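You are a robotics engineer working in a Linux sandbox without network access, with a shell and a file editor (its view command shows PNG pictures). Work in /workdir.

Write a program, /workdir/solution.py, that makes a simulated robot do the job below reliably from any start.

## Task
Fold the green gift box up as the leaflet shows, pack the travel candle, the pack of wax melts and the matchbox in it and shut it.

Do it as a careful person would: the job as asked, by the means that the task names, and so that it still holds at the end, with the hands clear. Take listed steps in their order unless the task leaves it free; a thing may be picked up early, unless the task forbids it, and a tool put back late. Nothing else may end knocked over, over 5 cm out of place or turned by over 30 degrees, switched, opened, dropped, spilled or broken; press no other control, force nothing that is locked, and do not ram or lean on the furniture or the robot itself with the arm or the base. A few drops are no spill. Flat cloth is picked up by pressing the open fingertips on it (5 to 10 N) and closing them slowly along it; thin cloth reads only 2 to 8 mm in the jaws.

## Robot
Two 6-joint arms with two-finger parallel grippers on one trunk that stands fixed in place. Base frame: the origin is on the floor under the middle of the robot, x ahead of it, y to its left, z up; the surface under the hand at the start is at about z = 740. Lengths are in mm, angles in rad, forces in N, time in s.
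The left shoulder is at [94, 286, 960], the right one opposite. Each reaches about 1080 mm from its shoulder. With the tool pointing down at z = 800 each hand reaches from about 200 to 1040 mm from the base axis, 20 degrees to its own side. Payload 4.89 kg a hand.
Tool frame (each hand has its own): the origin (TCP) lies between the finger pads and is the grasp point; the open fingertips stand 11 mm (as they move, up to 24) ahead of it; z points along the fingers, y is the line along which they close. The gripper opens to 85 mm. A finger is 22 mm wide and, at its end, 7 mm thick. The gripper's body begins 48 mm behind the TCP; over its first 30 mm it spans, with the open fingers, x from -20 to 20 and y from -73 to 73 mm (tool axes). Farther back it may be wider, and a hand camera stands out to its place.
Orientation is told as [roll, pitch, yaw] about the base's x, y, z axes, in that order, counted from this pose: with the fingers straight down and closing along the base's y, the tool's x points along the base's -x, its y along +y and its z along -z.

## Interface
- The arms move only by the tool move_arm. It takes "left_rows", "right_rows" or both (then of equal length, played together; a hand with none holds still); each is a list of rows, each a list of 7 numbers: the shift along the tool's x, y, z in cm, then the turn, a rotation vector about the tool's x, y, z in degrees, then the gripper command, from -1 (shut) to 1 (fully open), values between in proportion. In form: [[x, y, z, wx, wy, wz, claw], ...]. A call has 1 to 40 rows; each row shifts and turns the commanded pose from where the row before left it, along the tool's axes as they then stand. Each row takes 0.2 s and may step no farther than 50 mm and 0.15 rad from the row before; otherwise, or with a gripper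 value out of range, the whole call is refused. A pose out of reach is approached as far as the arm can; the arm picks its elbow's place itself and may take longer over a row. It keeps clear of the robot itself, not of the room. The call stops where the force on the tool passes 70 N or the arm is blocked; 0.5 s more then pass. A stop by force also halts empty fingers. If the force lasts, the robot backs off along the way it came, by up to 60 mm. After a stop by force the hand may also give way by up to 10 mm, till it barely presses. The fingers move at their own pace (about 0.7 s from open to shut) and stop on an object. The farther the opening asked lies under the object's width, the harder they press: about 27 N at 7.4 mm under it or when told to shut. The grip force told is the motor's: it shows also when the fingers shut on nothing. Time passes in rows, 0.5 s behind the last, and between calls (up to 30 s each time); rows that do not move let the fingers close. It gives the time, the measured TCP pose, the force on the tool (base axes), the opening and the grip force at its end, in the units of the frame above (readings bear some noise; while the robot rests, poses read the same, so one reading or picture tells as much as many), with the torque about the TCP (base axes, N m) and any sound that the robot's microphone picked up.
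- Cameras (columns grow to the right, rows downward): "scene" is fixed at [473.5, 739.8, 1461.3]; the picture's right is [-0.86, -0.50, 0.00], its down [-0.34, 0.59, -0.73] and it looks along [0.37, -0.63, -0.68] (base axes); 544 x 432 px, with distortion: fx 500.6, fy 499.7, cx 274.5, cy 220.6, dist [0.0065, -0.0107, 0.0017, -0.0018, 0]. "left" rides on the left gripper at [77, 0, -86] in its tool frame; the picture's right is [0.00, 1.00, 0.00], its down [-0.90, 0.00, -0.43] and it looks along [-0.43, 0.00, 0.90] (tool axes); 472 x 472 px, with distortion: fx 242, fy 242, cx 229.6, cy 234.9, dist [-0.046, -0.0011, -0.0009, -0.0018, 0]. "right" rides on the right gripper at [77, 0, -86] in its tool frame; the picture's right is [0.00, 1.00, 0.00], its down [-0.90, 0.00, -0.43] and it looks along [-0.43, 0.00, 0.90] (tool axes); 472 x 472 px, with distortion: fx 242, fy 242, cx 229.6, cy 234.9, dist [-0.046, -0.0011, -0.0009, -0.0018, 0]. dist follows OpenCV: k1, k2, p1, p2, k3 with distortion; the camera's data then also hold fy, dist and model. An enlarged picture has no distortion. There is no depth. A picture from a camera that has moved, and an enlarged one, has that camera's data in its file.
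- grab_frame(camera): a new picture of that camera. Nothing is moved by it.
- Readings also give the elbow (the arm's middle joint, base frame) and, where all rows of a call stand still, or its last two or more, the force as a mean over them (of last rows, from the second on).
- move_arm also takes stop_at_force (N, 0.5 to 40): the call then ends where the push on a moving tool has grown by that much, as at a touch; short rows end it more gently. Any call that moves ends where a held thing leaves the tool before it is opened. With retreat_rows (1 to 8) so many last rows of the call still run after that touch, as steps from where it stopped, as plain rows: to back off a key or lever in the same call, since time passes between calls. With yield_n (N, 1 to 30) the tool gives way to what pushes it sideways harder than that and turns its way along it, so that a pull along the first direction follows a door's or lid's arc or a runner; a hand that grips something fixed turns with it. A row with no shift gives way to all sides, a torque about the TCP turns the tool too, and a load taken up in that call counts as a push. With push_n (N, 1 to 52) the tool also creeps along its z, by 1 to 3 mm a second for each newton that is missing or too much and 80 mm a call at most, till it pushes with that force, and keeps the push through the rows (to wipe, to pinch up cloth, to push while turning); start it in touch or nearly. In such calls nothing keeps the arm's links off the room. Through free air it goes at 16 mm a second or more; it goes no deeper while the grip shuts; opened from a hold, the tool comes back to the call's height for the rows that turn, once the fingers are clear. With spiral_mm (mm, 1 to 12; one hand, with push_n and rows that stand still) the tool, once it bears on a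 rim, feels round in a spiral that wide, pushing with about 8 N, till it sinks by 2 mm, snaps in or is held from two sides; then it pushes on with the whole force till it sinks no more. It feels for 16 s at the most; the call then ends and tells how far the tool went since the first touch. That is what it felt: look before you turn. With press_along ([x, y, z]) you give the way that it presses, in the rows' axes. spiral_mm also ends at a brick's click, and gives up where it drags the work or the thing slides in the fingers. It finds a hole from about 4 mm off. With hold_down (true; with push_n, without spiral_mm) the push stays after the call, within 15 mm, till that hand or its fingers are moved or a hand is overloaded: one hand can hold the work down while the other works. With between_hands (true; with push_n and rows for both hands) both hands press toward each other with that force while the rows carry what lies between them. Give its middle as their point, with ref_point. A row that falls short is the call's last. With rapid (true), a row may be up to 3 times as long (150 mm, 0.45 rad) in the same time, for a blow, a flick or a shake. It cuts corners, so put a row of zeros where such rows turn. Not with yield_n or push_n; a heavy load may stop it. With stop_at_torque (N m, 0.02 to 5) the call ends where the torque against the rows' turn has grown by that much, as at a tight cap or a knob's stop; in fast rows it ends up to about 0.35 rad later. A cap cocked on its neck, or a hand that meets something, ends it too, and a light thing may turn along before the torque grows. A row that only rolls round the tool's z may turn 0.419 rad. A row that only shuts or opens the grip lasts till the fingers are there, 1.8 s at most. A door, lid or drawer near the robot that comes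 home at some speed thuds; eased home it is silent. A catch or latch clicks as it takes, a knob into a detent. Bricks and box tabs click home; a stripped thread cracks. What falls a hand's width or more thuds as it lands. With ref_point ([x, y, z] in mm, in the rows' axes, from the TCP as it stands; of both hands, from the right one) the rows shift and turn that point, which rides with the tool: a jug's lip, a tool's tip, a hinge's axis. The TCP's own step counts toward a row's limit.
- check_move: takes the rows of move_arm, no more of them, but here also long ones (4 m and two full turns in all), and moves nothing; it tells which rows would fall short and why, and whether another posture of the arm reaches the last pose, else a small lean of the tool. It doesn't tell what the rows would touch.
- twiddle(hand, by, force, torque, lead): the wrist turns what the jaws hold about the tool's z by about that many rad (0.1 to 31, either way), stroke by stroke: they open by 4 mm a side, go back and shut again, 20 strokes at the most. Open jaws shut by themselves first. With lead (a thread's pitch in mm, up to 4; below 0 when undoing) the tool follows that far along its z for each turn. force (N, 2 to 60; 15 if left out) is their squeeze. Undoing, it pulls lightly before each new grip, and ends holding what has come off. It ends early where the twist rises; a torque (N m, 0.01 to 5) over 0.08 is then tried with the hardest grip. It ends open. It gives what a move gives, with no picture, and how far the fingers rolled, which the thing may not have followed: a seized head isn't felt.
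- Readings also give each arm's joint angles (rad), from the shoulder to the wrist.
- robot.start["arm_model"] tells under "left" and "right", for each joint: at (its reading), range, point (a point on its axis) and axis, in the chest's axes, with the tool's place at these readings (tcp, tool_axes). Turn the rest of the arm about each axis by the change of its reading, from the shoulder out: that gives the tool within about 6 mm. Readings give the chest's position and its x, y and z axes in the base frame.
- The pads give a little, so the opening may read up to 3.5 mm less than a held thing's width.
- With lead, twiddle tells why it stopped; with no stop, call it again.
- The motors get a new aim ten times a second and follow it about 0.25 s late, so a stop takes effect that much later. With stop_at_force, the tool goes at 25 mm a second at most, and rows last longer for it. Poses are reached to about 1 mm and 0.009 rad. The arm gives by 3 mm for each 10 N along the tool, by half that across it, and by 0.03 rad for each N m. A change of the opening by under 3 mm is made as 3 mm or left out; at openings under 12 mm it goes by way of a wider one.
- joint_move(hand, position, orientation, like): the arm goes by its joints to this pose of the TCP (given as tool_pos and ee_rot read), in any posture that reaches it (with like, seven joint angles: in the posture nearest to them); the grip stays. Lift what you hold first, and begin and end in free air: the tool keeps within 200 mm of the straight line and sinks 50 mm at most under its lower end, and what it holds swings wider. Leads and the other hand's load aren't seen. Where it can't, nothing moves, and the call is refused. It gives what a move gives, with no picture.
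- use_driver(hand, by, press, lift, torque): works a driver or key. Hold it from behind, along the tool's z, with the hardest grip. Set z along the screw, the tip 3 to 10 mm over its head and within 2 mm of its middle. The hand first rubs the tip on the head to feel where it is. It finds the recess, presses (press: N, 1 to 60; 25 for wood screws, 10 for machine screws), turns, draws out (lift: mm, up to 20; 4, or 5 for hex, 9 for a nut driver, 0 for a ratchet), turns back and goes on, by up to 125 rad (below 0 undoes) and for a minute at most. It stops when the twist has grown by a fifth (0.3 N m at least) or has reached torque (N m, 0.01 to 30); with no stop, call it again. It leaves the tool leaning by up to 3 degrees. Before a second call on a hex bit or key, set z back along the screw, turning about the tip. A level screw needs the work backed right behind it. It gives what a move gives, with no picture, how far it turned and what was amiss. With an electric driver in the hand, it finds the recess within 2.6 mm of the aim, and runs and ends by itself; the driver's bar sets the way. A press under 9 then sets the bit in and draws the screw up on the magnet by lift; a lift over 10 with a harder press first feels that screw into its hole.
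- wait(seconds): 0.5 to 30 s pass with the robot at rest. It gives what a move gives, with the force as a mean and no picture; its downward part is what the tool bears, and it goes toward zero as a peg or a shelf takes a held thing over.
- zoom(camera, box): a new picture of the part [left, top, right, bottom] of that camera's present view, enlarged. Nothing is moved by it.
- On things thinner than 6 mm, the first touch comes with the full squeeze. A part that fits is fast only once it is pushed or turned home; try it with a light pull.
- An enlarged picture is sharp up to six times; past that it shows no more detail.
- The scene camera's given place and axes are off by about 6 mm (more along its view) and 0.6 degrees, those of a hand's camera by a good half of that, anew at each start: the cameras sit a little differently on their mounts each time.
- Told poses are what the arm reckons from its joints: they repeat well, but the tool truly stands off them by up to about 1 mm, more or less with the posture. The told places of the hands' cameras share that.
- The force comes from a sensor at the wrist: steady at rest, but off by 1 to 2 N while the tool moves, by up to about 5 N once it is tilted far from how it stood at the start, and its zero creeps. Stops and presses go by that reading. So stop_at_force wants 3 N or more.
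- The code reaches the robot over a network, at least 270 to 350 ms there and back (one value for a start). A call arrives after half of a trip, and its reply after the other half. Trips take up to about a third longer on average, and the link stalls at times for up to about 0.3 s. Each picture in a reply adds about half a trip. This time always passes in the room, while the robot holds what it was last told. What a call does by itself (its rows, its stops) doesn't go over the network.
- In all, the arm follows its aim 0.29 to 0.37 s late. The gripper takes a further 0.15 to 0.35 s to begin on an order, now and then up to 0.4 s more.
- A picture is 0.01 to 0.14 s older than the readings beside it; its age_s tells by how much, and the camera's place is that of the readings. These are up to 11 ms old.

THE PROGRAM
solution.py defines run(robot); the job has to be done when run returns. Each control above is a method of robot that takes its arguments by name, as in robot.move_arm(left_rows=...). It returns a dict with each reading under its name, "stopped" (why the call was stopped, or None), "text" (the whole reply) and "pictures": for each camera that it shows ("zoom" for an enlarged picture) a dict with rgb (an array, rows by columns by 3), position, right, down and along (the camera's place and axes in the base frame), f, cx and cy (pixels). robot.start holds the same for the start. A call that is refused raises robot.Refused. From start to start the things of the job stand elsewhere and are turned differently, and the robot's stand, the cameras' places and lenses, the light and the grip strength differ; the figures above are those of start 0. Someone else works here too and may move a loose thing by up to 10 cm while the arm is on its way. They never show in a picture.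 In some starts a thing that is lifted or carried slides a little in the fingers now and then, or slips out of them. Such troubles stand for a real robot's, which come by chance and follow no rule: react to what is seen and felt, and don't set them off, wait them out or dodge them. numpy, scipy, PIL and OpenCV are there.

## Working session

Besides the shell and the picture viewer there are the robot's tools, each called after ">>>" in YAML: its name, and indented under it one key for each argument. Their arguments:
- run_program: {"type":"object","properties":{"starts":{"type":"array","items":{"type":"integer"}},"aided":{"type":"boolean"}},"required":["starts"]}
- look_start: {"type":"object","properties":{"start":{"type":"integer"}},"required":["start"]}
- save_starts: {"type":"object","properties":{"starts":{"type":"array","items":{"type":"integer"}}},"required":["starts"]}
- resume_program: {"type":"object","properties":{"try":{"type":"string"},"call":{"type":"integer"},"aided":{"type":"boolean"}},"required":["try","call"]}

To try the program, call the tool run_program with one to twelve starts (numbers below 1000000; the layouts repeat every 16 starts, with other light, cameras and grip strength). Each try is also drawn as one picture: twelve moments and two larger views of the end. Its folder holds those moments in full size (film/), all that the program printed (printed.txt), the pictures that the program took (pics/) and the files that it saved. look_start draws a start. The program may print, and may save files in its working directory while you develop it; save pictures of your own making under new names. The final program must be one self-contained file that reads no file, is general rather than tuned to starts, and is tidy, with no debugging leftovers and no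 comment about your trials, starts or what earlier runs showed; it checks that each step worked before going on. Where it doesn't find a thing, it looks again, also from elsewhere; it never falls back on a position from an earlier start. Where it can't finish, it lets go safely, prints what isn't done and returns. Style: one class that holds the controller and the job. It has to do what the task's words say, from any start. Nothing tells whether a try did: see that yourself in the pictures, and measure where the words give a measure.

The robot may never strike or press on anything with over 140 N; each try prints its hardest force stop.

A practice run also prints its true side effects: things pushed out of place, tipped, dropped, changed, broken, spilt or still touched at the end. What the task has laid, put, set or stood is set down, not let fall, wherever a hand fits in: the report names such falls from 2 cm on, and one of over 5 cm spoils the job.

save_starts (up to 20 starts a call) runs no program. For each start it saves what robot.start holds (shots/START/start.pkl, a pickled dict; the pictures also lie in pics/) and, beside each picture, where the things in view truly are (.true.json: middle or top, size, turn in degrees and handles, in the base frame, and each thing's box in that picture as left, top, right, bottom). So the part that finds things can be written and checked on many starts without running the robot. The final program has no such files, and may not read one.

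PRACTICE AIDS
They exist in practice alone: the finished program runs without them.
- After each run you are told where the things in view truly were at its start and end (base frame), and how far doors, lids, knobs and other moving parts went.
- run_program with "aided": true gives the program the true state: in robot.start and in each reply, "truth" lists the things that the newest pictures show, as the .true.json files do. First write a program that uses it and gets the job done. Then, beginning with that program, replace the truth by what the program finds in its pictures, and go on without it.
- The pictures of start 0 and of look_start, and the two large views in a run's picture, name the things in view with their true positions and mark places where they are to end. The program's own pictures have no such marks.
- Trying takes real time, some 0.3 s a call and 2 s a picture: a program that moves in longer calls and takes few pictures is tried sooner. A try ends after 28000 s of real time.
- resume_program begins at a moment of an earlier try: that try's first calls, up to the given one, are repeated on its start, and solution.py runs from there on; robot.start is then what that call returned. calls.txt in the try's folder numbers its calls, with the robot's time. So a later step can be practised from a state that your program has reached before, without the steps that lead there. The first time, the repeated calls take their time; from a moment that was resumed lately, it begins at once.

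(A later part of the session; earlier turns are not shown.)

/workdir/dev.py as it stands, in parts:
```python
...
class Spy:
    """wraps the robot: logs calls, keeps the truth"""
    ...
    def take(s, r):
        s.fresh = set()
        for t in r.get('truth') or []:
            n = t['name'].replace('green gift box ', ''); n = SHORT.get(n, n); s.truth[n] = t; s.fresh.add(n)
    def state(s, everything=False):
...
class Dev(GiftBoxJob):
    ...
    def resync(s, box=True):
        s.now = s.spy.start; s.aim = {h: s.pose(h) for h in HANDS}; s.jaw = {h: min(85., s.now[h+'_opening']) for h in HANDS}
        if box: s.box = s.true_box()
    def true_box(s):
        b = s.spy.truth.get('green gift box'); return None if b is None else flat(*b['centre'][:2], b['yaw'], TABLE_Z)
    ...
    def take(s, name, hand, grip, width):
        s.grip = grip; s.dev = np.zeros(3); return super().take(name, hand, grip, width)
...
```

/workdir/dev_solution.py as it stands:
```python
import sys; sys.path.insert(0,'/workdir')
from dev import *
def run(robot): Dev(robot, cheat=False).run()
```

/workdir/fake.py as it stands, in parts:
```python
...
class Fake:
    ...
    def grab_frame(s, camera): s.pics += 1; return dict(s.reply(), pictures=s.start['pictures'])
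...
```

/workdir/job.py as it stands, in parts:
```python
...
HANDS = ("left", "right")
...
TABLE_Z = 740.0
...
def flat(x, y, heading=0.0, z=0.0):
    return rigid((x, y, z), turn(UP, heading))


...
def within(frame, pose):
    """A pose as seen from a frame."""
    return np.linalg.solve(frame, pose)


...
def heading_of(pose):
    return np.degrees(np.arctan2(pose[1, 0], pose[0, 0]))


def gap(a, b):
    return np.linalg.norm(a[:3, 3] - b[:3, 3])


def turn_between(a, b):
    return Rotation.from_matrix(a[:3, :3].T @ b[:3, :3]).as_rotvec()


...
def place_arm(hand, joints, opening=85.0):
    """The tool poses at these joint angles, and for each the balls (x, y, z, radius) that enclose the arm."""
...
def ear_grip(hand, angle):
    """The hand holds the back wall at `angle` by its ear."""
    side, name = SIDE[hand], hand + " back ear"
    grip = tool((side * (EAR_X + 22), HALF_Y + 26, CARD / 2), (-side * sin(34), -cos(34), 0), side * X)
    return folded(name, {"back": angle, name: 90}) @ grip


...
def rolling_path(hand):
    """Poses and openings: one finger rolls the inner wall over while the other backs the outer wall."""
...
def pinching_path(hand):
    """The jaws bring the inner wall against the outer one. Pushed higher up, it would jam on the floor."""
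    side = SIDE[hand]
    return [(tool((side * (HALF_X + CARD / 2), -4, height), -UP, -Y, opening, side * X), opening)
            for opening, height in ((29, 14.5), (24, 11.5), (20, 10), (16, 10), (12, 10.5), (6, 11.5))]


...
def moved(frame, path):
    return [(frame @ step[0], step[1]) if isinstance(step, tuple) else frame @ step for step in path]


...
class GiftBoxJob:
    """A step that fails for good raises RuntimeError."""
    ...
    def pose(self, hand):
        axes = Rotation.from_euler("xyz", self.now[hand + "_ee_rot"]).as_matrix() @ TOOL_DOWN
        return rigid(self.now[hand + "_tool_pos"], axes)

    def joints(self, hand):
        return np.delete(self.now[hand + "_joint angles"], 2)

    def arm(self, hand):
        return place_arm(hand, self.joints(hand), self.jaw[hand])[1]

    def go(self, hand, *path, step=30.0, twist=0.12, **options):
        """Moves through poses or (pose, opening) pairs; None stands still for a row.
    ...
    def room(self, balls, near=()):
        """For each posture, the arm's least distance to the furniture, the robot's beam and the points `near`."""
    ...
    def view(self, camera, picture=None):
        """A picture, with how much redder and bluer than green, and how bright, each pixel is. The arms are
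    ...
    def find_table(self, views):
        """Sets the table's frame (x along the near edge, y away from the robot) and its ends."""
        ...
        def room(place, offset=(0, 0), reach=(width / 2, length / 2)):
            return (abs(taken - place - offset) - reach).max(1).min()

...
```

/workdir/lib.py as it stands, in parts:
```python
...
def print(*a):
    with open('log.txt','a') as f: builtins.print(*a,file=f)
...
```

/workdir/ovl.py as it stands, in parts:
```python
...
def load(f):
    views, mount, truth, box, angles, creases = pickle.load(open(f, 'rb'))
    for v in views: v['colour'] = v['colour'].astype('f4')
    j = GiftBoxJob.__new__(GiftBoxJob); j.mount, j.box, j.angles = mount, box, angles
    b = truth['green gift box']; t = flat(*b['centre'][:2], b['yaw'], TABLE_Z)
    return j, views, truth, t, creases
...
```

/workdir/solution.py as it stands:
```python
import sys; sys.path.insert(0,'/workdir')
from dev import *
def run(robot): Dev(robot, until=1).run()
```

```bash
cd /workdir; cat > /tmp/q.py <<'E'
import sys; sys.path.insert(0,'/workdir')
import pickle,glob
from job import *
np.set_printoptions(precision=2, suppress=True, linewidth=200)
class R: pass
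for d in sorted(glob.glob('/workdir/shots/*/start.pkl'), key=lambda p:int(p.split('/')[-2])):
    r=R(); r.start=pickle.load(open(d,'rb')); j=GiftBoxJob(r)
    out=[]
    for h in HANDS:
        q=j.joints(h); p=place_arm(h,q)[0][0]
        out.append(f"{h[0]} {np.array(r.start[h+'_joint angles'])} tcp {j.pose(h)[:3,3].round()} miss {gap(p,j.pose(h)):.0f} {np.linalg.norm(turn_between(p,j.pose(h))):.2f}")
    print(d.split('/')[-2], *out)
E
python3 /tmp/q.py
```

```text
0 l [-0.25 -0.07  0.    2.01  1.94  1.57 -0.25] tcp [ 515.  399. 1001.] miss 1 0.00 r [0.19 0.28 0.   1.53 1.81 1.57 0.19] tcp [ 622. -177. 1033.] miss 0 0.00
1 l [-0.22 -0.05  0.    1.85  1.8   1.57 -0.22] tcp [ 537.  387. 1053.] miss 1 0.00 r [0.36 0.22 0.   1.57 1.79 1.57 0.36] tcp [ 553.  -92. 1047.] miss 1 0.00
2 l [-0.3   0.1   0.    1.84  1.93  1.57 -0.3 ] tcp [ 585.  439. 1003.] miss 1 0.00 r [0.2  0.07 0.   1.77 1.83 1.57 0.2 ] tcp [ 529. -187. 1041.] miss 1 0.00
3 l [-0.16  0.19  0.    1.65  1.85  1.57 -0.17] tcp [ 633.  379. 1029.] miss 1 0.00 r [0.14 0.14 0.   1.63 1.77 1.57 0.14] tcp [ 578. -210. 1061.] miss 0 0.00
4 l [-0.22 -0.1   0.    1.98  1.88  1.57 -0.22] tcp [ 510.  382. 1022.] miss 1 0.00 r [0.25 0.11 0.   1.71 1.81 1.57 0.25] tcp [ 536. -161. 1048.] miss 1 0.00
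5 l [-0.45  0.13  0.    1.73  1.87  1.57 -0.45] tcp [ 597.  531. 1026.] miss 1 0.00 r [0.28 0.29 0.   1.57 1.86 1.57 0.28] tcp [ 598. -125. 1012.] miss 1 0.00
6 l [-0.13  0.06  0.    1.92  1.98  1.57 -0.13] tcp [559. 350. 985.] miss 0 0.00 r [-0.74 -0.32  0.    2.02  1.7   1.57 -0.74] tcp [ 412. -560. 1071.] miss 1 0.00
7 l [-0.14  0.25  0.    1.68  1.93  1.57 -0.15] tcp [645. 368. 992.] miss 1 0.00 r [0.11 0.09 0.   1.72 1.81 1.57 0.11] tcp [ 559. -229. 1049.] miss 1 0.00
8 l [-0.3   0.26  0.    1.64  1.9   1.57 -0.3 ] tcp [ 653.  463. 1003.] miss 1 0.00 r [0.14 0.19 0.   1.73 1.92 1.57 0.14] tcp [ 585. -211. 1000.] miss 1 0.00
9 l [-0.15 -0.09  0.    1.84  1.75  1.57 -0.15] tcp [ 525.  357. 1071.] miss 1 0.00 r [0.33 0.19 0.   1.6  1.8  1.57 0.33] tcp [ 549. -110. 1048.] miss 1 0.00
10 l [-0.13  0.28  0.    1.68  1.96  1.57 -0.13] tcp [653. 360. 977.] miss 1 0.00 r [0.17 0.33 0.   1.59 1.92 1.57 0.18] tcp [ 631. -183.  987.] miss 1 0.00
11 l [-0.08  0.02  0.    1.86  1.88  1.57 -0.08] tcp [ 549.  325. 1024.] miss 0 0.00 r [0.27 0.18 0.   1.81 1.99 1.57 0.27] tcp [ 541. -149.  977.] miss 0 0.00
12 l [-0.05  0.13  0.    1.7   1.83  1.57 -0.05] tcp [ 599.  314. 1039.] miss 1 0.00 r [0.09 0.19 0.   1.53 1.72 1.57 0.09] tcp [ 612. -236. 1079.] miss 1 0.00
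13 l [0.69 0.4  0.   1.48 1.88 1.57 0.69] tcp [465. -92. 990.] miss 1 0.00 r [-0.61 -0.46  0.    2.15  1.69  1.57 -0.61] tcp [ 382. -482. 1051.] miss 0 0.00
14 l [0.47 0.34 0.   1.38 1.72 1.57 0.47] tcp [ 561.   16. 1061.] miss 0 0.00 r [-0.71 -0.15  0.    2.09  1.94  1.57 -0.71] tcp [ 453. -579.  998.] miss 0 0.00
15 l [-0.2  -0.17  0.    2.1   1.94  1.57 -0.2 ] tcp [474. 368. 996.] miss 0 0.00 r [0.34 0.18 0.   1.55 1.74 1.57 0.34] tcp [ 550. -108. 1071.] miss 1 0.00
16 l [-0.18  0.08  0.    1.77  1.85  1.57 -0.18] tcp [ 587.  380. 1034.] miss 0 0.00 r [0.26 0.14 0.   1.77 1.92 1.57 0.26] tcp [ 538. -156. 1004.] miss 0 0.00
17 l [-0.15  0.31  0.    1.49  1.81  1.57 -0.15] tcp [ 685.  376. 1031.] miss 1 0.00 r [0.38 0.26 0.   1.55 1.81 1.57 0.38] tcp [ 556.  -76. 1036.] miss 1 0.00
19 l [-0.04  0.28  0.    1.63  1.9   1.57 -0.04] tcp [ 651.  306. 1000.] miss 1 0.00 r [-0.79 -0.26  0.    2.2   1.94  1.57 -0.79] tcp [ 406. -578.  987.] miss 1 0.00
24 l [-0.21  0.23  0.    1.65  1.87  1.57 -0.21] tcp [ 645.  407. 1015.] miss 1 0.00 r [0.35 0.25 0.   1.68 1.93 1.57 0.35] tcp [ 552. -100.  992.] miss 0 0.00
29 l [0.65 0.35 0.   1.52 1.87 1.57 0.65] tcp [ 471.  -63. 1003.] miss 1 0.00 r [-0.47 -0.29  0.    2.11  1.81  1.57 -0.48] tcp [ 439. -464. 1030.] miss 1 0.00
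30 l [0.61 0.29 0.   1.58 1.88 1.57 0.61] tcp [ 472.  -32. 1006.] miss 1 0.00 r [-0.55 -0.02  0.    2.03  2.01  1.57 -0.55] tcp [ 511. -538.  974.] miss 1 0.00
41 l [-0.21  0.2   0.    1.53  1.73  1.57 -0.21] tcp [ 647.  406. 1072.] miss 0 0.00 r [0.31 0.16 0.   1.59 1.75 1.57 0.31] tcp [ 546. -124. 1069.] miss 1 0.00
408 l [-0.04  0.19  0.    1.6   1.78  1.57 -0.04] tcp [ 626.  307. 1053.] miss 1 0.00 r [0.18 0.24 0.   1.48 1.72 1.57 0.18] tcp [ 616. -181. 1071.] miss 1 0.00
1029 l [-0.33 -0.02  0.    2.04  2.01  1.57 -0.33] tcp [525. 439. 975.] miss 0 0.00 r [0.2  0.43 0.   1.44 1.87 1.57 0.2 ] tcp [ 673. -158.  990.] miss 1 0.00
2002 l [-0.15 -0.08  0.    2.08  2.    1.57 -0.15] tcp [498. 350. 978.] miss 1 0.00 r [0.27 0.11 0.   1.62 1.74 1.57 0.27] tcp [ 540. -151. 1077.] miss 1 0.00
3006 l [0.5  0.38 0.   1.38 1.76 1.57 0.5 ] tcp [ 561.   -6. 1038.] miss 1 0.00 r [-0.71 -0.04  0.    1.76  1.73  1.57 -0.71] tcp [ 504. -627. 1081.] miss 0 0.00
50011 l [-0.26  0.16  0.    1.73  1.89  1.57 -0.26] tcp [ 616.  426. 1014.] miss 1 0.00 r [0.24 0.1  0.   1.75 1.85 1.57 0.24] tcp [ 535. -168. 1031.] miss 0 0.00
777777 l [-0.09  0.09  0.    1.77  1.86  1.57 -0.09] tcp [ 585.  333. 1028.] miss 1 0.00 r [0.3  0.16 0.   1.66 1.82 1.57 0.3 ] tcp [ 545. -132. 1039.] miss 0 0.00
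```

```bash
cd /workdir; sed -n 80,200p fake.py; python3 fake.py 408 -v 2>&1 | cut -c1-220 | head -40; cat > /tmp/q.py <<'E'
import sys; sys.path.insert(0,'/workdir')
import pickle,glob
from job import *
np.set_printoptions(precision=1, suppress=True, linewidth=200)
class R: pass
for d in sorted(glob.glob('/workdir/shots/*/start.pkl'), key=lambda p:int(p.split('/')[-2])):
    r=R(); r.start=pickle.load(open(d,'rb')); j=GiftBoxJob(r)
    views=[j.view(c,p) for c,p in j.first_pictures.items()]
    ok=j.find_table(views)
    print(d.split('/')[-2], ok, '%.1f'%heading_of(j.table), 'd=%.0f'%(j.table[:2,3]@j.table[:2,1]), j.ends, '%.0f'%np.ptp(j.ends), [round(j.room(j.arm(h))[0]) for h in HANDS])
E
python3 /tmp/q.py
```

```text
V = '-v' in sys.argv
if __name__ == '__main__':
    for n in [int(a) for a in sys.argv[1:] if a != '-v']:
        f = Fake(n); j = Dry(f); t = time.time(); print('==', n)
        try:
            for what, step in j.steps(): step()
            j.stand_clear()
        except Exception as e: print('   FAIL', repr(e), [f'{x.name}:{x.lineno}' for x in traceback.extract_tb(e.__traceback__)][-5:])
        print('   end', j.holder, j.closer, f.n, 'calls', f.pics, 'pics', round(f.t), 's; cpu', round(time.time()-t))
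== 408
   1 ['travel:779', 'look:868', 'roam:1154', 'survey:1235'] {'left room': (-9, 0)}
   3 ['travel:779', 'look:868', 'roam:1154', 'survey:1235'] {'arms': (-64, 9)}
   FAIL RuntimeError("the table's edge is not to be seen") ['<module>:85', 'g:77', 'survey:1254']
   end None None 4 calls 2 pics 8 s; cpu 15
0 True -89.7 d=583 [-652.3  534.4] 1187 [263, 205]
1 True -90.0 d=585 [-609.  576.] 1185 [263, 294]
2 True -90.4 d=626 [-579.9  628.4] 1208 [277, 193]
3 True -90.6 d=633 [-544.2  667.6] 1212 [276, 195]
4 True -90.0 d=580 [-620.   589.8] 1210 [301, 199]
5 True -89.9 d=590 [-683.2  502.5] 1186 [294, 206]
6 True -90.9 d=623 [-617.3  642.9] 1260 [265, -173]
7 True -91.0 d=582 [-609.1  589.5] 1199 [243, 200]
8 True -134.1 d=294 [-594.9  624.1] 1219 [298, 97]
9 True -89.9 d=626 [-710.9  489.3] 1200 [278, 275]
10 True -89.6 d=588 [-614.1  574.4] 1189 [211, 256]
11 True -90.0 d=580 [-754.  451.] 1205 [231, 251]
12 True -89.9 d=585 [-514.9  665.6] 1181 [215, 196]
13 True -134.0 d=582 [-534.8  556.2] 1091 [187, 285]
14 True -133.8 d=595 [-515.9  676.4] 1192 [271, 229]
15 True -89.5 d=576 [-504.5  687. ] 1191 [220, 323]
16 True -90.3 d=581 [-554.   644.3] 1198 [277, 231]
17 True -90.7 d=582 [-611.8  578.8] 1191 [294, 291]
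19 True -91.1 d=611 [-501.6  704. ] 1206 [270, -183]
24 True -134.4 d=293 [-701.2  463.3] 1164 [298, 151]
29 True -134.3 d=580 [-755.7  433. ] 1189 [171, 297]
30 True -134.3 d=576 [-712.1  472.2] 1184 [314, 245]
41 True -90.7 d=632 [-620.6  568.4] 1189 [280, 254]
408 True -44.5 d=148 [-401.7  298.6] 700 [-71, -27]
1029 True -89.6 d=584 [-573.9  622.2] 1196 [252, 171]
2002 True -89.4 d=627 [-591.3  591.7] 1183 [252, 240]
3006 True -134.7 d=578 [-620.   602.9] 1223 [273, 271]
50011 True -90.4 d=581 [-591.3  620. ] 1211 [236, 271]
777777 True -90.5 d=581 [-659.7  526.9] 1187 [276, 249]
```

```bash
cd /workdir; cp dev_solution.py solution.py; cat scan.py | head -30; cat ps.py
```

```text
import re,sys,glob,numpy as np
# moves of things / box in calls where no hand should have touched them
for f in sorted(sum((glob.glob(f'/workdir/runs/{p}*/log.txt') for p in sys.argv[1:]),[])):
    last={}; out=[]
    for l in open(f):
        m=re.match(r'\[(\d+)\] (\S+)',l)
        if not m: continue
        for n,v in re.findall(r'(?<!pillar )\b(candle|melts|matchbox|box)@([-\d,]+)',l):
            v=np.array(v.split(','),float); who=m.group(2)
            if n in last:
                d=np.linalg.norm(v[:2]-last[n][:2])
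                own = (n=='box' and re.match(r'press<drag|slide_to|raise_walls|raise_side_wall',who)) or (n!='box' and (v[2]>757 or last[n][2]>757 or who.startswith('pack<')))
                if d>6 and not own: out.append(f"[{m.group(1)}] {who} {n} {d:.0f}mm")
            last[n]=v
    if out: print(f.split('/')[-2],' | '.join(out))
import sys,glob,os
from PIL import Image, ImageDraw
d=glob.glob(f'runs/{sys.argv[1]}*')[0]; a,n=int(sys.argv[2]),int(sys.argv[3]); step=int(sys.argv[4]) if len(sys.argv)>4 else 1
z=sorted(glob.glob(d+'/pics/*_zoom.png'),key=lambda p:int(os.path.basename(p).split('_')[0]))[a::step][:n]
S=300; im=Image.new('RGB',(S*4,S*((len(z)+3)//4)))
for i,f in enumerate(z):
    p=Image.open(f).convert('RGB').resize((S,S)).point(lambda v:int(255*(v/255)**0.7)); ImageDraw.Draw(p).text((3,3),os.path.basename(f)[:3],fill=(255,255,0)); im.paste(p,(S*(i%4),S*(i//4)))
im.save('/tmp/a.png')
```

>>> run_program:
  starts: [404,405,403,415]
  aided: true

```text
start 404: the program ran to its end; ended at 929 s after 324 calls; force stops 0; side effects: none; picture: runs/057_start404/film.png
truly, at the start (base frame, mm): green gift box middle [759.0, 210.0, 741.0], turned -83.0 degrees; travel candle middle [677.0, 501.0, 753.0], turned 105.0 degrees; green gift box inside top [763.0, 210.0, 742.0], turned -83.0 degrees; pack of wax melts middle [948.0, -70.0, 749.0], turned 45.0 degrees; matchbox middle [711.0, -110.0, 748.0], turned 26.0 degrees; green gift box right front ear middle [691.0, 89.0, 741.0], turned to -0.0 degrees (shut 90.0, open 0.0); green gift box left front ear middle [664.0, 311.0, 741.0], turned to -0.0 degrees (shut 90.0, open 0.0); green gift box right inner wall middle [781.0, 26.0, 741.0], turned to 0.0 degrees (shut 90.0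, open 0.0); green gift box front wall middle [676.0, 200.0, 741.0], turned to 0.0 degrees (shut 90.0, open 0.0); green gift box right wall top middle [778.0, 58.0, 741.0], turned to 0.0 degrees (shut 90.0, open 0.0); green gift box right outer wall middle [774.0, 90.0, 741.0], turned to -0.0 degrees (shut 90.0, open 0.0); green gift box left outer wall middle [744.0, 330.0, 741.0], turned to -0.0 degrees (shut 90.0, open 0.0); green gift box left wall top middle [740.0, 362.0, 741.0], turned to 0.0 degrees (shut 90.0, open 0.0); green gift box left inner wall middle [736.0, 393.0, 741.0], turned to 0.0 degrees (shut 90.0, open 0.0)
truly, at the end (base frame, mm): green gift box middle [704.0, 210.0, 741.0], turned -90.0 degrees; travel candle middle [720.0, 163.0, 755.0], turned 74.0 degrees; green gift box inside top [708.0, 210.0, 742.0], turned -90.0 degrees; pack of wax melts middle [711.0, 264.0, 751.0], turned -2.0 degrees; matchbox middle [691.0, 215.0, 750.0], turned -1.0 degrees; green gift box right wall top middle [704.0, 121.0, 801.0], turned to 88.8 degrees (shut 90.0, open 0.0); green gift box right front ear middle [673.0, 122.0, 770.0], turned to 89.7 degrees (shut 90.0, open 0.0); green gift box right outer wall middle [704.0, 119.0, 771.0], turned to 89.6 degrees (shut 90.0, open 0.0); green gift box right lid wing middle [703.0, 128.0, 777.0], turned to 91.2 degrees (shut 90.0, open 0.0); green gift box right inner wall middle [704.0, 124.0, 772.0], turned to 91.5 degrees (shut 90.0, open 0.0); green gift box right back ear middle [733.0, 121.0, 769.0], turned to 89.9 degrees (shut 90.0, open 0.0); green gift box lid middle [704.0, 210.0, 799.0], turned to 91.0 degrees (shut 90.0, open 0.0); green gift box front wall middle [651.0, 210.0, 771.0],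 turned to 89.4 degrees (shut 90.0, open 0.0); green gift box tuck flap middle [653.0, 210.0, 770.0], turned to 88.5 degrees (shut 90.0, open 0.0); green gift box back wall middle [757.0, 210.0, 771.0], turned to 91.0 degrees (shut 90.0, open 0.0); green gift box left wall top middle [705.0, 299.0, 801.0], turned to 88.6 degrees (shut 90.0, open 0.0)
truly, parts that move: green gift box right front ear turns from 90 (shut) to 0 (open) degrees: -0 at the start, -3.9 to 155.7 on the way, 89.7 at the end; green gift box left front ear turns from 90 (shut) to 0 (open) degrees: -0 at the start, -3.9 to 155 on the way, 89.5 at the end; green gift box right inner wall turns from 90 (shut) to 0 (open) degrees: 0 at the start, 0 to 105.8 on the way, 91.5 at the end; green gift box front wall turns from 90 (shut) to 0 (open) degrees: 0 at the start, -16 to 141.2 on the way, 89.4 at the end; green gift box right wall top turns from 90 (shut) to 0 (open) degrees: 0 at the start, 0 to 102.2 on the way, 88.8 at the end; green gift box right outer wall turns from 90 (shut) to 0 (open) degrees: -0 at the start, -0.5 to 90.4 on the way, 89.6 at the end; green gift box left outer wall turns from 90 (shut) to 0 (open) degrees: -0 at the start, -0.5 to 90.7 on the way, 89.6 at the end; green gift box left wall top turns from 90 (shut) to 0 (open) degrees: 0 at the start, 0 to 97.4 on the way, 88.6 at the end
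The box is folded, packed and shut.

start 405: the program ran to its end; ended at 906 s after 328 calls; force stops 0; side effects: none; picture: runs/057_start405/film.png
truly, at the start (base frame, mm): green gift box middle [749.0, 281.0, 741.0], turned -94.0 degrees; travel candle middle [907.0, 508.0, 753.0], turned 93.0 degrees; green gift box inside top [753.0, 280.0, 742.0], turned -94.0 degrees; pack of wax melts middle [716.0, -69.0, 749.0], turned -159.0 degrees; matchbox middle [705.0, -183.0, 748.0], turned 72.0 degrees; green gift box left front ear middle [675.0, 398.0, 741.0], turned to -0.0 degrees (shut 90.0, open 0.0); green gift box left outer wall middle [757.0, 401.0, 741.0], turned to -0.0 degrees (shut 90.0, open 0.0); green gift box left wall top middle [759.0, 434.0, 741.0], turned to 0.0 degrees (shut 90.0, open 0.0); green gift box left inner wall middle [761.0, 465.0, 741.0], turned to 0.0 degrees (shut 90.0, open 0.0); green gift box front wall middle [666.0, 286.0, 741.0], turned to 0.0 degrees (shut 90.0, open 0.0); green gift box left back ear middle [838.0, 387.0, 741.0], turned to 0.0 degrees (shut 90.0, open 0.0); green gift box back wall middle [832.0, 275.0, 741.0], turned to -0.0 degrees (shut 90.0, open 0.0); green gift box right inner wall middle [736.0, 96.0, 741.0], turned to 0.0 degrees (shut 90.0, open 0.0); green gift box right front ear middle [660.0, 175.0, 741.0], turned to -0.0 degrees (shut 90.0, open 0.0); green gift box left lid wing middle [923.0, 374.0, 741.0], turned to 0.0 degrees (shut 90.0, open 0.0); green gift box right wall top middle [739.0, 128.0, 741.0], turned to 0.0 degrees (shut 90.0, open 0.0)
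truly, at the end (base frame, mm): green gift box middle [693.0, 218.0, 741.0], turned -90.0 degrees; travel candle middle [710.0, 174.0, 755.0], turned 97.0 degrees; green gift box inside top [697.0, 218.0, 742.0], turned -90.0 degrees; green gift box right wall top middle [694.0, 129.0, 801.0], turned to 88.7 degrees (shut 90.0, open 0.0); green gift box right front ear middle [663.0, 129.0, 770.0], turned to 89.6 degrees (shut 90.0, open 0.0); green gift box right outer wall middle [694.0, 127.0, 771.0], turned to 89.6 degrees (shut 90.0, open 0.0); green gift box right lid wing middle [693.0, 135.0, 777.0], turned to 89.0 degrees (shut 90.0, open 0.0); green gift box right inner wall middle [694.0, 131.0, 772.0], turned to 91.6 degrees (shut 90.0, open 0.0); green gift box right back ear middle [723.0, 129.0, 769.0], turned to 89.6 degrees (shut 90.0, open 0.0); green gift box lid middle [693.0, 218.0, 799.0], turned to 91.0 degrees (shut 90.0, open 0.0); green gift box front wall middle [639.0, 217.0, 771.0], turned to 89.3 degrees (shut 90.0, open 0.0); green gift box tuck flap middle [641.0, 217.0, 770.0], turned to 88.6 degrees (shut 90.0, open 0.0); green gift box back wall middle [746.0, 218.0, 771.0], turned to 91.1 degrees (shut 90.0, open 0.0); green gift box left wall top middle [692.0, 306.0, 801.0], turned to 88.4 degrees (shut 90.0, open 0.0); green gift box left back ear middle [722.0, 306.0, 769.0], turned to 89.5 degrees (shut 90.0, open 0.0); green gift box left outer wall middle [692.0, 309.0, 771.0], turned to 89.6 degrees (shut 90.0, open 0.0)
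truly, parts that move: green gift box left front ear turns from 90 (shut) to 0 (open) degrees: -0 at the start, -1.3 to 156.1 on the way, 89.5 at the end; green gift box left outer wall turns from 90 (shut) to 0 (open) degrees: -0 at the start, -0.9 to 90.6 on the way, 89.6 at the end; green gift box left wall top turns from 90 (shut) to 0 (open) degrees: 0 at the start, 0 to 93.3 on the way, 88.4 at the end; green gift box left inner wall turns from 90 (shut) to 0 (open) degrees: 0 at the start, 0 to 106 on the way, 91.7 at the end; green gift box front wall turns from 90 (shut) to 0 (open) degrees: 0 at the start, -16.5 to 138.5 on the way, 89.3 at the end; green gift box left back ear turns from 90 (shut) to 0 (open) degrees: 0 at the start, 0 to 163.9 on the way, 89.5 at the end; green gift box back wall turns from 90 (shut) to 0 (open) degrees: -0 at the start, -0.6 to 138.7 on the way, 91.1 at the end; green gift box right inner wall turns from 90 (shut) to 0 (open) degrees: 0 at the start, 0 to 100.6 on the way, 91.6 at the end
The pack of wax melts has slipped from the left hand.
The box is folded, packed and shut.

start 403: the program ran to its end; ended at 1047 s after 358 calls; force stops 0; side effects: none; picture: runs/057_start403/film.png
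truly, at the start (base frame, mm): green gift box middle [780.0, 157.0, 741.0], turned 42.0 degrees; travel candle middle [991.0, 484.0, 753.0], turned -35.0 degrees; green gift box inside top [777.0, 160.0, 742.0], turned 42.0 degrees; pack of wax melts middle [1047.0, -182.0, 749.0], turned 122.0 degrees; matchbox middle [910.0, -184.0, 748.0], turned 138.0 degrees; green gift box tuck flap middle [617.0, 340.0, 741.0], turned to -0.0 degrees (shut 90.0, open 0.0); green gift box left front ear middle [750.0, 21.0, 741.0], turned to -0.0 degrees (shut 90.0, open 0.0); green gift box lid middle [670.0, 281.0, 741.0], turned to -0.0 degrees (shut 90.0, open 0.0); green gift box left inner wall middle [641.0, 34.0, 741.0], turned to 0.0 degrees (shut 90.0, open 0.0); green gift box left lid wing middle [590.0, 212.0, 741.0], turned to -0.0 degrees (shut 90.0, open 0.0); green gift box left wall top middle [665.0, 55.0, 741.0], turned to -0.0 degrees (shut 90.0, open 0.0); green gift box right lid wing middle [747.0, 351.0, 741.0], turned to 0.0 degrees (shut 90.0, open 0.0); green gift box left outer wall middle [689.0, 76.0, 741.0], turned to -0.0 degrees (shut 90.0, open 0.0); green gift box back wall middle [724.0, 219.0, 741.0], turned to -0.0 degrees (shut 90.0, open 0.0); green gift box left back ear middle [642.0, 144.0, 741.0], turned to 0.0 degrees (shut 90.0, open 0.0); green gift box front wall middle [835.0, 94.0, 741.0], turned to 0.0 degrees (shut 90.0, open 0.0)
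truly, at the end (base frame, mm): green gift box middle [750.0, 134.0, 741.0], turned -89.0 degrees; travel candle middle [764.0, 90.0, 755.0], turned -67.0 degrees; green gift box inside top [754.0, 134.0, 742.0], turned -89.0 degrees; matchbox middle [736.0, 142.0, 750.0], turned -180.0 degrees; green gift box right wall top middle [751.0, 45.0, 801.0], turned to 88.6 degrees (shut 90.0, open 0.0); green gift box right front ear middle [721.0, 45.0, 770.0], turned to 89.9 degrees (shut 90.0, open 0.0); green gift box right outer wall middle [751.0, 43.0, 771.0], turned to 89.6 degrees (shut 90.0, open 0.0); green gift box right lid wing middle [751.0, 52.0, 777.0], turned to 90.9 degrees (shut 90.0, open 0.0); green gift box right inner wall middle [751.0, 48.0, 772.0], turned to 91.7 degrees (shut 90.0, open 0.0); green gift box right back ear middle [781.0, 46.0, 769.0], turned to 89.9 degrees (shut 90.0, open 0.0); green gift box lid middle [750.0, 134.0, 799.0], turned to 91.1 degrees (shut 90.0, open 0.0); green gift box front wall middle [696.0, 133.0, 771.0], turned to 89.3 degrees (shut 90.0, open 0.0); green gift box tuck flap middle [698.0, 133.0, 770.0], turned to 88.5 degrees (shut 90.0, open 0.0); green gift box back wall middle [803.0, 135.0, 771.0], turned to 91.0 degrees (shut 90.0, open 0.0); green gift box left wall top middle [749.0, 223.0, 801.0], turned to 88.4 degrees (shut 90.0, open 0.0); green gift box left lid wing middle [749.0, 216.0, 777.0], turned to 90.7 degrees (shut 90.0, open 0.0)
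truly, parts that move: green gift box tuck flap turns from 90 (shut) to 0 (open) degrees: -0 at the start, -0.1 to 121 on the way, 88.5 at the end; green gift box left front ear turns from 90 (shut) to 0 (open) degrees: -0 at the start, -4.1 to 155.4 on the way, 89.5 at the end; green gift box lid turns from 90 (shut) to 0 (open) degrees: -0 at the start, -18.3 to 91.1 on the way, 91.1 at the end; green gift box left inner wall turns from 90 (shut) to 0 (open) degrees: 0 at the start, 0 to 106.3 on the way, 91.6 at the end; green gift box left lid wing turns from 90 (shut) to 0 (open) degrees: -0 at the start, -0.6 to 154.2 on the way, 90.7 at the end; green gift box left wall top turns from 90 (shut) to 0 (open) degrees: -0 at the start, -0 to 102.5 on the way, 88.4 at the end; green gift box right lid wing turns from 90 (shut) to 0 (open) degrees: 0 at the start, 0 to 154.1 on the way, 90.9 at the end; green gift box left outer wall turns from 90 (shut) to 0 (open) degrees: -0 at the start, -0.4 to 90.4 on the way, 89.6 at the end
The box is folded, packed and shut.

start 415: the program ran to its end; ended at 946 s after 329 calls; force stops 0; side effects: none; picture: runs/057_start415/film.png
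truly, at the start (base frame, mm): green gift box middle [755.0, 193.0, 741.0], turned -33.0 degrees; travel candle middle [685.0, 551.0, 753.0], turned 175.0 degrees; green gift box inside top [758.0, 196.0, 742.0], turned -33.0 degrees; pack of wax melts middle [877.0, -54.0, 749.0], turned -110.0 degrees; matchbox middle [779.0, -209.0, 748.0], turned -56.0 degrees; green gift box left lid wing middle [757.0, 390.0, 741.0], turned to 0.0 degrees (shut 90.0, open 0.0); green gift box left back ear middle [706.0, 322.0, 741.0], turned to 0.0 degrees (shut 90.0, open 0.0); green gift box left inner wall middle [600.0, 293.0, 741.0], turned to -0.0 degrees (shut 90.0, open 0.0); green gift box left wall top middle [626.0, 276.0, 741.0], turned to -0.0 degrees (shut 90.0, open 0.0); green gift box left outer wall middle [654.0, 258.0, 741.0], turned to -0.0 degrees (shut 90.0, open 0.0); green gift box lid middle [845.0, 332.0, 741.0], turned to -0.0 degrees (shut 90.0, open 0.0); green gift box back wall middle [801.0, 263.0, 741.0], turned to -0.0 degrees (shut 90.0, open 0.0); green gift box tuck flap middle [888.0, 399.0, 741.0], turned to -0.0 degrees (shut 90.0, open 0.0); green gift box left front ear middle [617.0, 184.0, 741.0], turned to -0.0 degrees (shut 90.0, open 0.0); green gift box front wall middle [711.0, 123.0, 741.0], turned to 0.0 degrees (shut 90.0, open 0.0); green gift box right front ear middle [805.0, 64.0, 741.0], turned to -0.0 degrees (shut 90.0, open 0.0)
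truly, at the end (base frame, mm): green gift box middle [698.0, 190.0, 741.0], turned -90.0 degrees; travel candle middle [717.0, 144.0, 755.0], turned 140.0 degrees; green gift box inside top [702.0, 190.0, 742.0], turned -90.0 degrees; pack of wax melts middle [713.0, 246.0, 751.0], turned -4.0 degrees; green gift box right wall top middle [698.0, 101.0, 801.0], turned to 88.6 degrees (shut 90.0, open 0.0); green gift box right front ear middle [667.0, 101.0, 770.0], turned to 89.7 degrees (shut 90.0, open 0.0); green gift box right outer wall middle [698.0, 99.0, 771.0], turned to 89.6 degrees (shut 90.0, open 0.0); green gift box right lid wing middle [697.0, 109.0, 777.0], turned to 95.4 degrees (shut 90.0, open 0.0); green gift box right inner wall middle [698.0, 103.0, 772.0], turned to 91.7 degrees (shut 90.0, open 0.0); green gift box right back ear middle [727.0, 101.0, 769.0], turned to 89.6 degrees (shut 90.0, open 0.0); green gift box lid middle [698.0, 190.0, 799.0], turned to 91.0 degrees (shut 90.0, open 0.0); green gift box front wall middle [644.0, 190.0, 771.0], turned to 89.3 degrees (shut 90.0, open 0.0); green gift box tuck flap middle [646.0, 190.0, 770.0], turned to 88.6 degrees (shut 90.0, open 0.0); green gift box back wall middle [751.0, 189.0, 771.0], turned to 91.1 degrees (shut 90.0, open 0.0); green gift box left wall top middle [699.0, 278.0, 801.0], turned to 89.0 degrees (shut 90.0, open 0.0); green gift box left outer wall middle [699.0, 281.0, 771.0], turned to 89.6 degrees (shut 90.0, open 0.0)
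truly, parts that move: green gift box left lid wing turns from 90 (shut) to 0 (open) degrees: 0 at the start, 0 to 157.8 on the way, 93.2 at the end; green gift box left back ear turns from 90 (shut) to 0 (open) degrees: 0 at the start, 0 to 161.5 on the way, 89.5 at the end; green gift box left inner wall turns from 90 (shut) to 0 (open) degrees: -0 at the start, -0 to 107.1 on the way, 91.2 at the end; green gift box left wall top turns from 90 (shut) to 0 (open) degrees: -0 at the start, -0 to 101.7 on the way, 89 at the end; green gift box left outer wall turns from 90 (shut) to 0 (open) degrees: -0 at the start, -0.5 to 90.5 on the way, 89.6 at the end; green gift box lid turns from 90 (shut) to 0 (open) degrees: -0 at the start, -16.2 to 91 on the way, 91 at the end; green gift box back wall turns from 90 (shut) to 0 (open) degrees: -0 at the start, -1.7 to 137.5 on the way, 91.1 at the end; green gift box tuck flap turns from 90 (shut) to 0 (open) degrees: -0 at the start, -0.1 to 119.5 on the way, 88.6 at the end
The box is folded, packed and shut.
```

```bash
cd /workdir; cat runs/054_start405/calls.txt | awk '{printf "%s:%s%s ", $1,$2,($4=="move_arm"?"":substr($4,1,1))}'; echo; ls runs/054_start405/pics | grep png | tr '\n' ' '; ls runs/054_start405/film; cat runs/054_start405/printed.txt; grep -n "===\|fit\[" runs/057_start405/log.txt | cut -c1-120
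```

```text
1:2.3 2:2.6z 3:5.1 4:5.4z 5:5.9g 6:9.4 7:9.7z 8:11.3g 9:14.6 10:14.9z 11:16.8 12:18.9 13:20.8 14:22.3 15:25.0 16:27.5 17:30.2 18:31.3 19:33.2 20:34.5 21:37.7 22:39.0 23:40.9 24:45.4 25:46.7 26:49.3 27:49.6z 28:50.1z 29:53.4 30:54.7 31:56.6 32:58.7 33:60.0 34:62.6 35:62.9z 36:63.3z 37:67.0 38:67.4z 39:70.7 40:71.0z 41:75.6 42:75.9z 43:79.7 44:84.2 45:84.5z 46:88.6 47:89.0z 48:92.9 49:95.0 50:95.3z 51:95.8z 52:100.1 53:101.4 54:103.3 55:108.7 56:109.0z 57:109.5z 58:113.5 59:116.5 60:118.7 61:119.8 62:121.5 63:124.1 64:126.2 65:131.6 66:131.9z 67:132.4z 68:138.8 69:139.8 70:141.7 71:148.5 72:169.3w 73:173.9 74:175.1 75:177.8 76:182.0 77:186.3 78:188.9 79:190.2 80:193.6 81:193.9z 82:197.0 83:197.4z 84:197.8z 85:202.8 86:223.6w 87:227.6 88:230.9 89:237.4 90:250.2w 91:253.2 92:254.6 93:257.6 94:262.3 95:275.1w 96:277.4 97:278.9 98:281.7 99:282.0z 100:282.5z 101:286.2 102:289.3 103:291.2 104:293.1 105:294.4 106:298.6 107:305.1 108:317.9w 109:320.8 110:322.3 111:325.2 112:329.9 113:342.8w 114:345.1 115:346.6 116:349.1 117:349.4z 118:349.9z 119:353.1 120:355.9 121:358.8 122:367.6w 123:370.7 124:373.7 125:374.0z 126:374.5z 127:378.4 128:384.7 129:393.5w 130:396.2 131:398.3 132:400.4 133:401.7 134:404.5 135:404.8z 136:405.3z 137:410.4 138:413.3 139:415.4 140:417.9 141:423.8 142:428.1 143:429.9 144:432.3 145:433.8 146:435.9 147:438.0 148:440.1 149:442.0 150:443.9 151:445.2 152:447.7 153:449.8 154:451.4 155:452.7 156:455.1 157:455.4z 158:455.9z 159:458.7 160:459.0z 161:459.4z 162:463.3 163:465.3 164:466.8 165:468.1 166:470.5 167:470.8z 168:471.2z 169:474.0 170:474.3z 171:474.8z 172:478.6 173:480.5 174:482.0 175:483.3 176:486.9 177:487.2z 178:487.6z 179:490.5 180:490.8z 181:491.2z 182:493.7 183:495.2 184:497.5 
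000_left.png 000_right.png 000_scene.png 002_zoom.png 005_zoom.png 006_scene.png 008_zoom.png 009_scene.png 011_zoom.png 034_zoom.png 035_zoom.png 044_zoom.png 045_zoom.png 048_zoom.png 050_zoom.png 053_zoom.png 057_zoom.png 059_zoom.png 063_zoom.png 064_zoom.png 071_zoom.png 072_zoom.png 084_zoom.png 085_zoom.png 104_zoom.png 106_zoom.png 107_zoom.png 126_zoom.png 127_zoom.png 147_zoom.png 148_zoom.png 156_zoom.png 157_zoom.png 167_zoom.png 168_zoom.png 191_zoom.png 192_zoom.png 194_zoom.png 195_zoom.png 202_zoom.png 203_zoom.png 205_zoom.png 206_zoom.png 212_zoom.png 213_zoom.png 216_zoom.png 217_zoom.png 00_0s.png
01_17s.png
02_33s.png
03_59s.png
04_84s.png
05_116s.png
06_139s.png
07_194s.png
08_250s.png
09_343s.png
10_415s.png
11_498s.png
Stopped, as the right hand does not get hold of the box. Not done: raise the side walls and roll the inner walls in; lock the side walls; pack the things; fold the lid's wings; fold the tuck flap; shut the lid.
1:=== 0 find the blank and the things: call 0 t=0
4:   fit[7] 2v q=0.88 err 1.2,-2.5,0.2
6:=== 1 take up the blank: call 7 t=10
18:   fit[29] 2v q=1.01 err -1.5,-1.9,0.2
21:   fit[38] 2v q=1.00 err -1.7,-2.3,0.0
22:   fit[53] 7v q=0.99 err 1.0,-0.4,0.2 F 4/nan
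24:   fit[59] 2v q=1.00 err 0.7,-0.6,0.2 F 4/0
27:=== 2 raise the front and back walls: call 64 t=124
29:   fit[69] 2v q=0.99 err 1.9,-0.4,-0.2
37:   fit[86] 3v q=1.03 err 1.3,0.6,0.5 B 68/68
41:=== 3 fold the ears in: call 89 t=226
46:   fit[102] 2v q=1.01 err 0.7,0.9,0.7 B 63/63 Lw 2/nan Lbe 99/98 Lfe 91/93
52:   fit[120] 2v q=0.97 err 0.7,-0.0,-0.2 B 64/64 Rw -0/nan Rbe 90/95 Rfe 90/93
53:=== 4 raise the side walls and roll the inner walls in: call 120 t=349
56:   fit[128] 2v q=0.93 err 1.2,-0.2,0.1 Ro 29/28 B 65/65
60:   fit[138] 2v q=1.05 err 1.5,0.5,0.1 B 65/65 F 84/83 Ro 50/48
77:   fit[169] 2v q=0.98 err 1.5,-1.0,0.1 Lo 27/nan B 87/88
92:=== 5 lock the side walls: call 190 t=556
93:   fit[194] 2v q=0.87 err 1.4,-0.1,0.1 LID -4/-1 Lt 90/77 Rt 90/82
98:   fit[207] 2v q=0.91 err 0.5,0.2,-0.2 LID -1/-1 Lt 90/88 Rt 90/89
99:=== 6 pack the things: call 207 t=587
109:   fit[228] 2v q=0.79 err 2.4,-0.3,-0.2 LID -1/-1
118:   fit[241] 2v q=0.89 err 0.9,0.0,-0.3 LID -1/-1
130:   fit[260] 2v q=0.90 err 1.0,0.3,-0.2 LID -1/-1
141:   fit[275] 2v q=0.88 err 1.0,-0.2,-0.2 LID -1/-1
144:=== 7 fold the lid's wings: call 275 t=727
148:   fit[286] 2v q=0.89 err 0.5,-0.6,0.4 Rw 93/nan LID -2/-1 TUCK 2/nan
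152:   fit[299] 2v q=0.91 err -0.2,-0.8,0.4 Lw 98/nan LID -2/-1 TUCK 3/nan
153:=== 8 fold the tuck flap: call 299 t=813
159:   fit[310] 2v q=0.90 err 0.2,-1.1,0.9 LID -1/-2 TUCK 47/47
160:=== 9 shut the lid: call 310 t=846
166:   fit[325] 2v q=0.86 err 0.4,0.2,0.9 LID 90/91 TUCK 90/89
```

```bash
cd /workdir; cat > pick.py <<'E'
"""pick.py RUN n1 n2 ..: sheet of these pictures -> /tmp/a.png"""
import sys,glob,os
from PIL import Image, ImageDraw
d=glob.glob(f'runs/{sys.argv[1]}*')[0]; z=[glob.glob(f'{d}/pics/{int(n):03d}_*.png')[0] if n.isdigit() else glob.glob(f'{d}/film/{n[1:]}_*.png')[0] for n in sys.argv[2:]]
S=400; W=min(3,len(z)); im=Image.new('RGB',(S*W,S*((len(z)+W-1)//W)))
for i,f in enumerate(z):
    p=Image.open(f).convert('RGB').resize((S,S)).point(lambda v:int(255*(v/255)**0.7)); ImageDraw.Draw(p).text((3,3),os.path.basename(f)[:6],fill=(255,255,0)); im.paste(p,(S*(i%W),S*(i//W)))
im.save('/tmp/a.png')
E
python3 pick.py 054_start405 104 126 147 156 167 168 191 192 194
```

```text
(no output)
```

View /tmp/a.png

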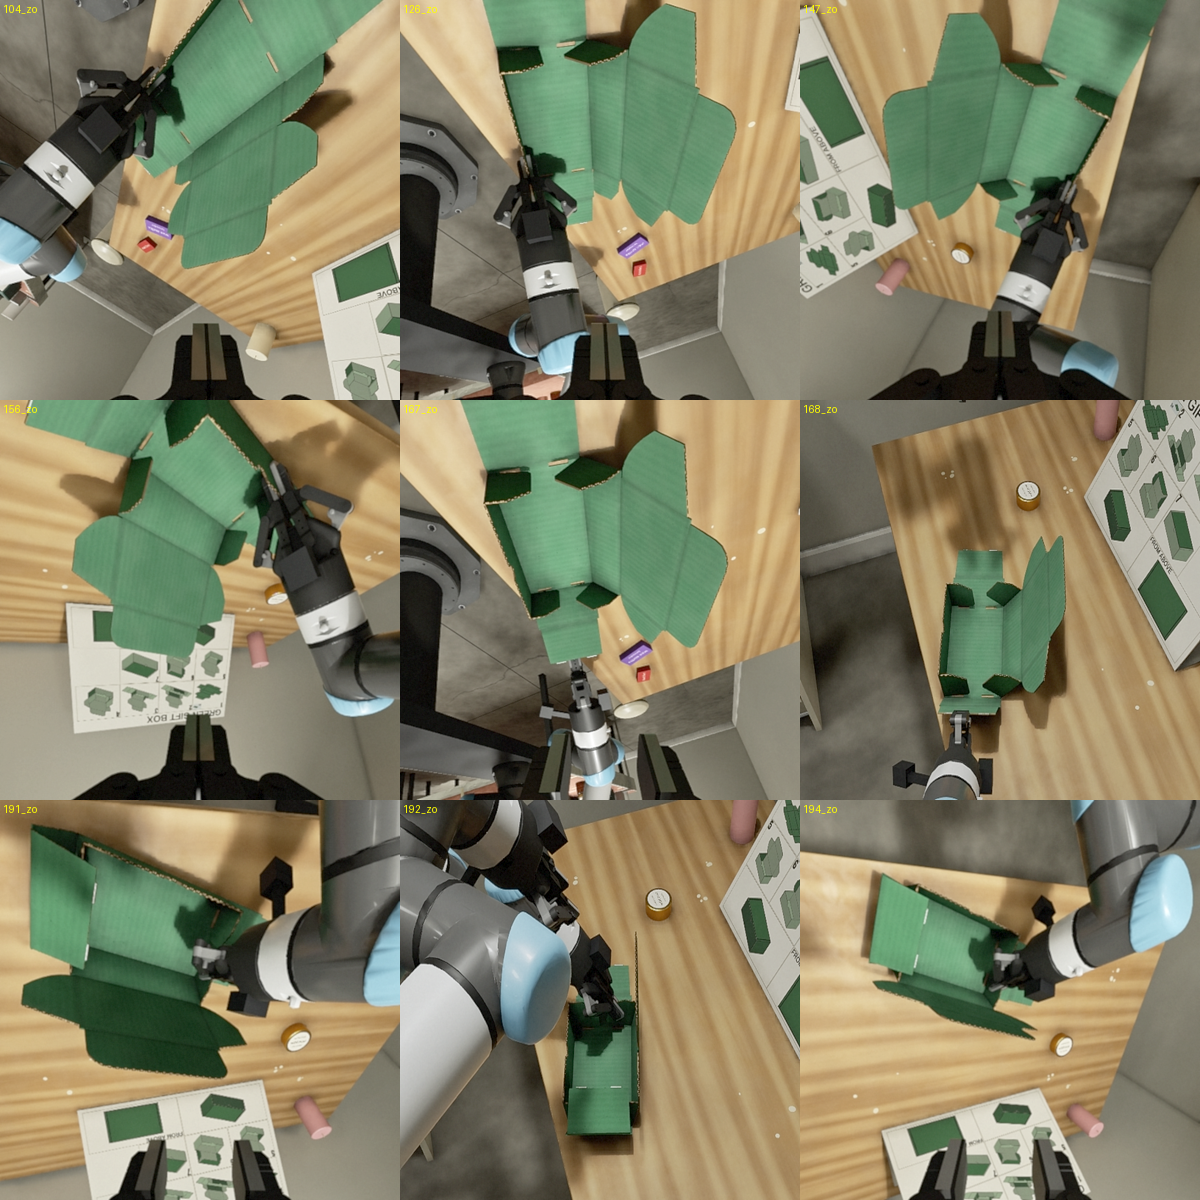

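```bash
cd /workdir; cat > solution.py <<'E'
import sys; sys.path.insert(0,'/workdir')
from dev import *
def run(robot):
    j = Dev.__new__(Dev); spy = Spy(robot)
    r = robot.grab_frame(camera='scene'); spy.take(r)
    d, _, _ = pickle.load(open('/workdir/runs/057_start405/mark_4.pkl', 'rb')); j.__dict__.update(d); j.robot = j.spy = spy; j.cheat = False
    j.resync(); j.busy = {'left', 'right'}; h = 'right'
    est = j.pose(h) @ np.linalg.inv(rolling_path(h)[-1][0]); t = j.true_box()
    print('est', within(t, est)[:3, 3], heading_of(within(t, est)), 'opening', j.now[h+'_opening'], rolling_path(h)[-1][1], 'F', j.now[h+'_ft_force'], j.now['left_ft_force'], j.now['left_opening'])
    est2 = j.pose('left') @ np.linalg.inv(ear_grip('left', 88)); print('est by left', within(t, est2)[:3, 3], heading_of(within(t, est2)))
    print(spy.state(True))
    j.box = flat(*est[:2, 3], heading_of(est), TABLE_Z); j.jaw['left'] = 0
    for pose, opening in moved(j.box, pinching_path(h)) + [(None, 0), (None, 26)]:
        j.go(h, (pose, opening), None, None, step=8)
        spy.take(robot.grab_frame(camera='right'))
        print(opening, j.now[h+'_opening'], j.now[h+'_ft_force'], spy.state(True), re.findall('heard.*', j.now['text']))
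E
```

```text
(no output)
```

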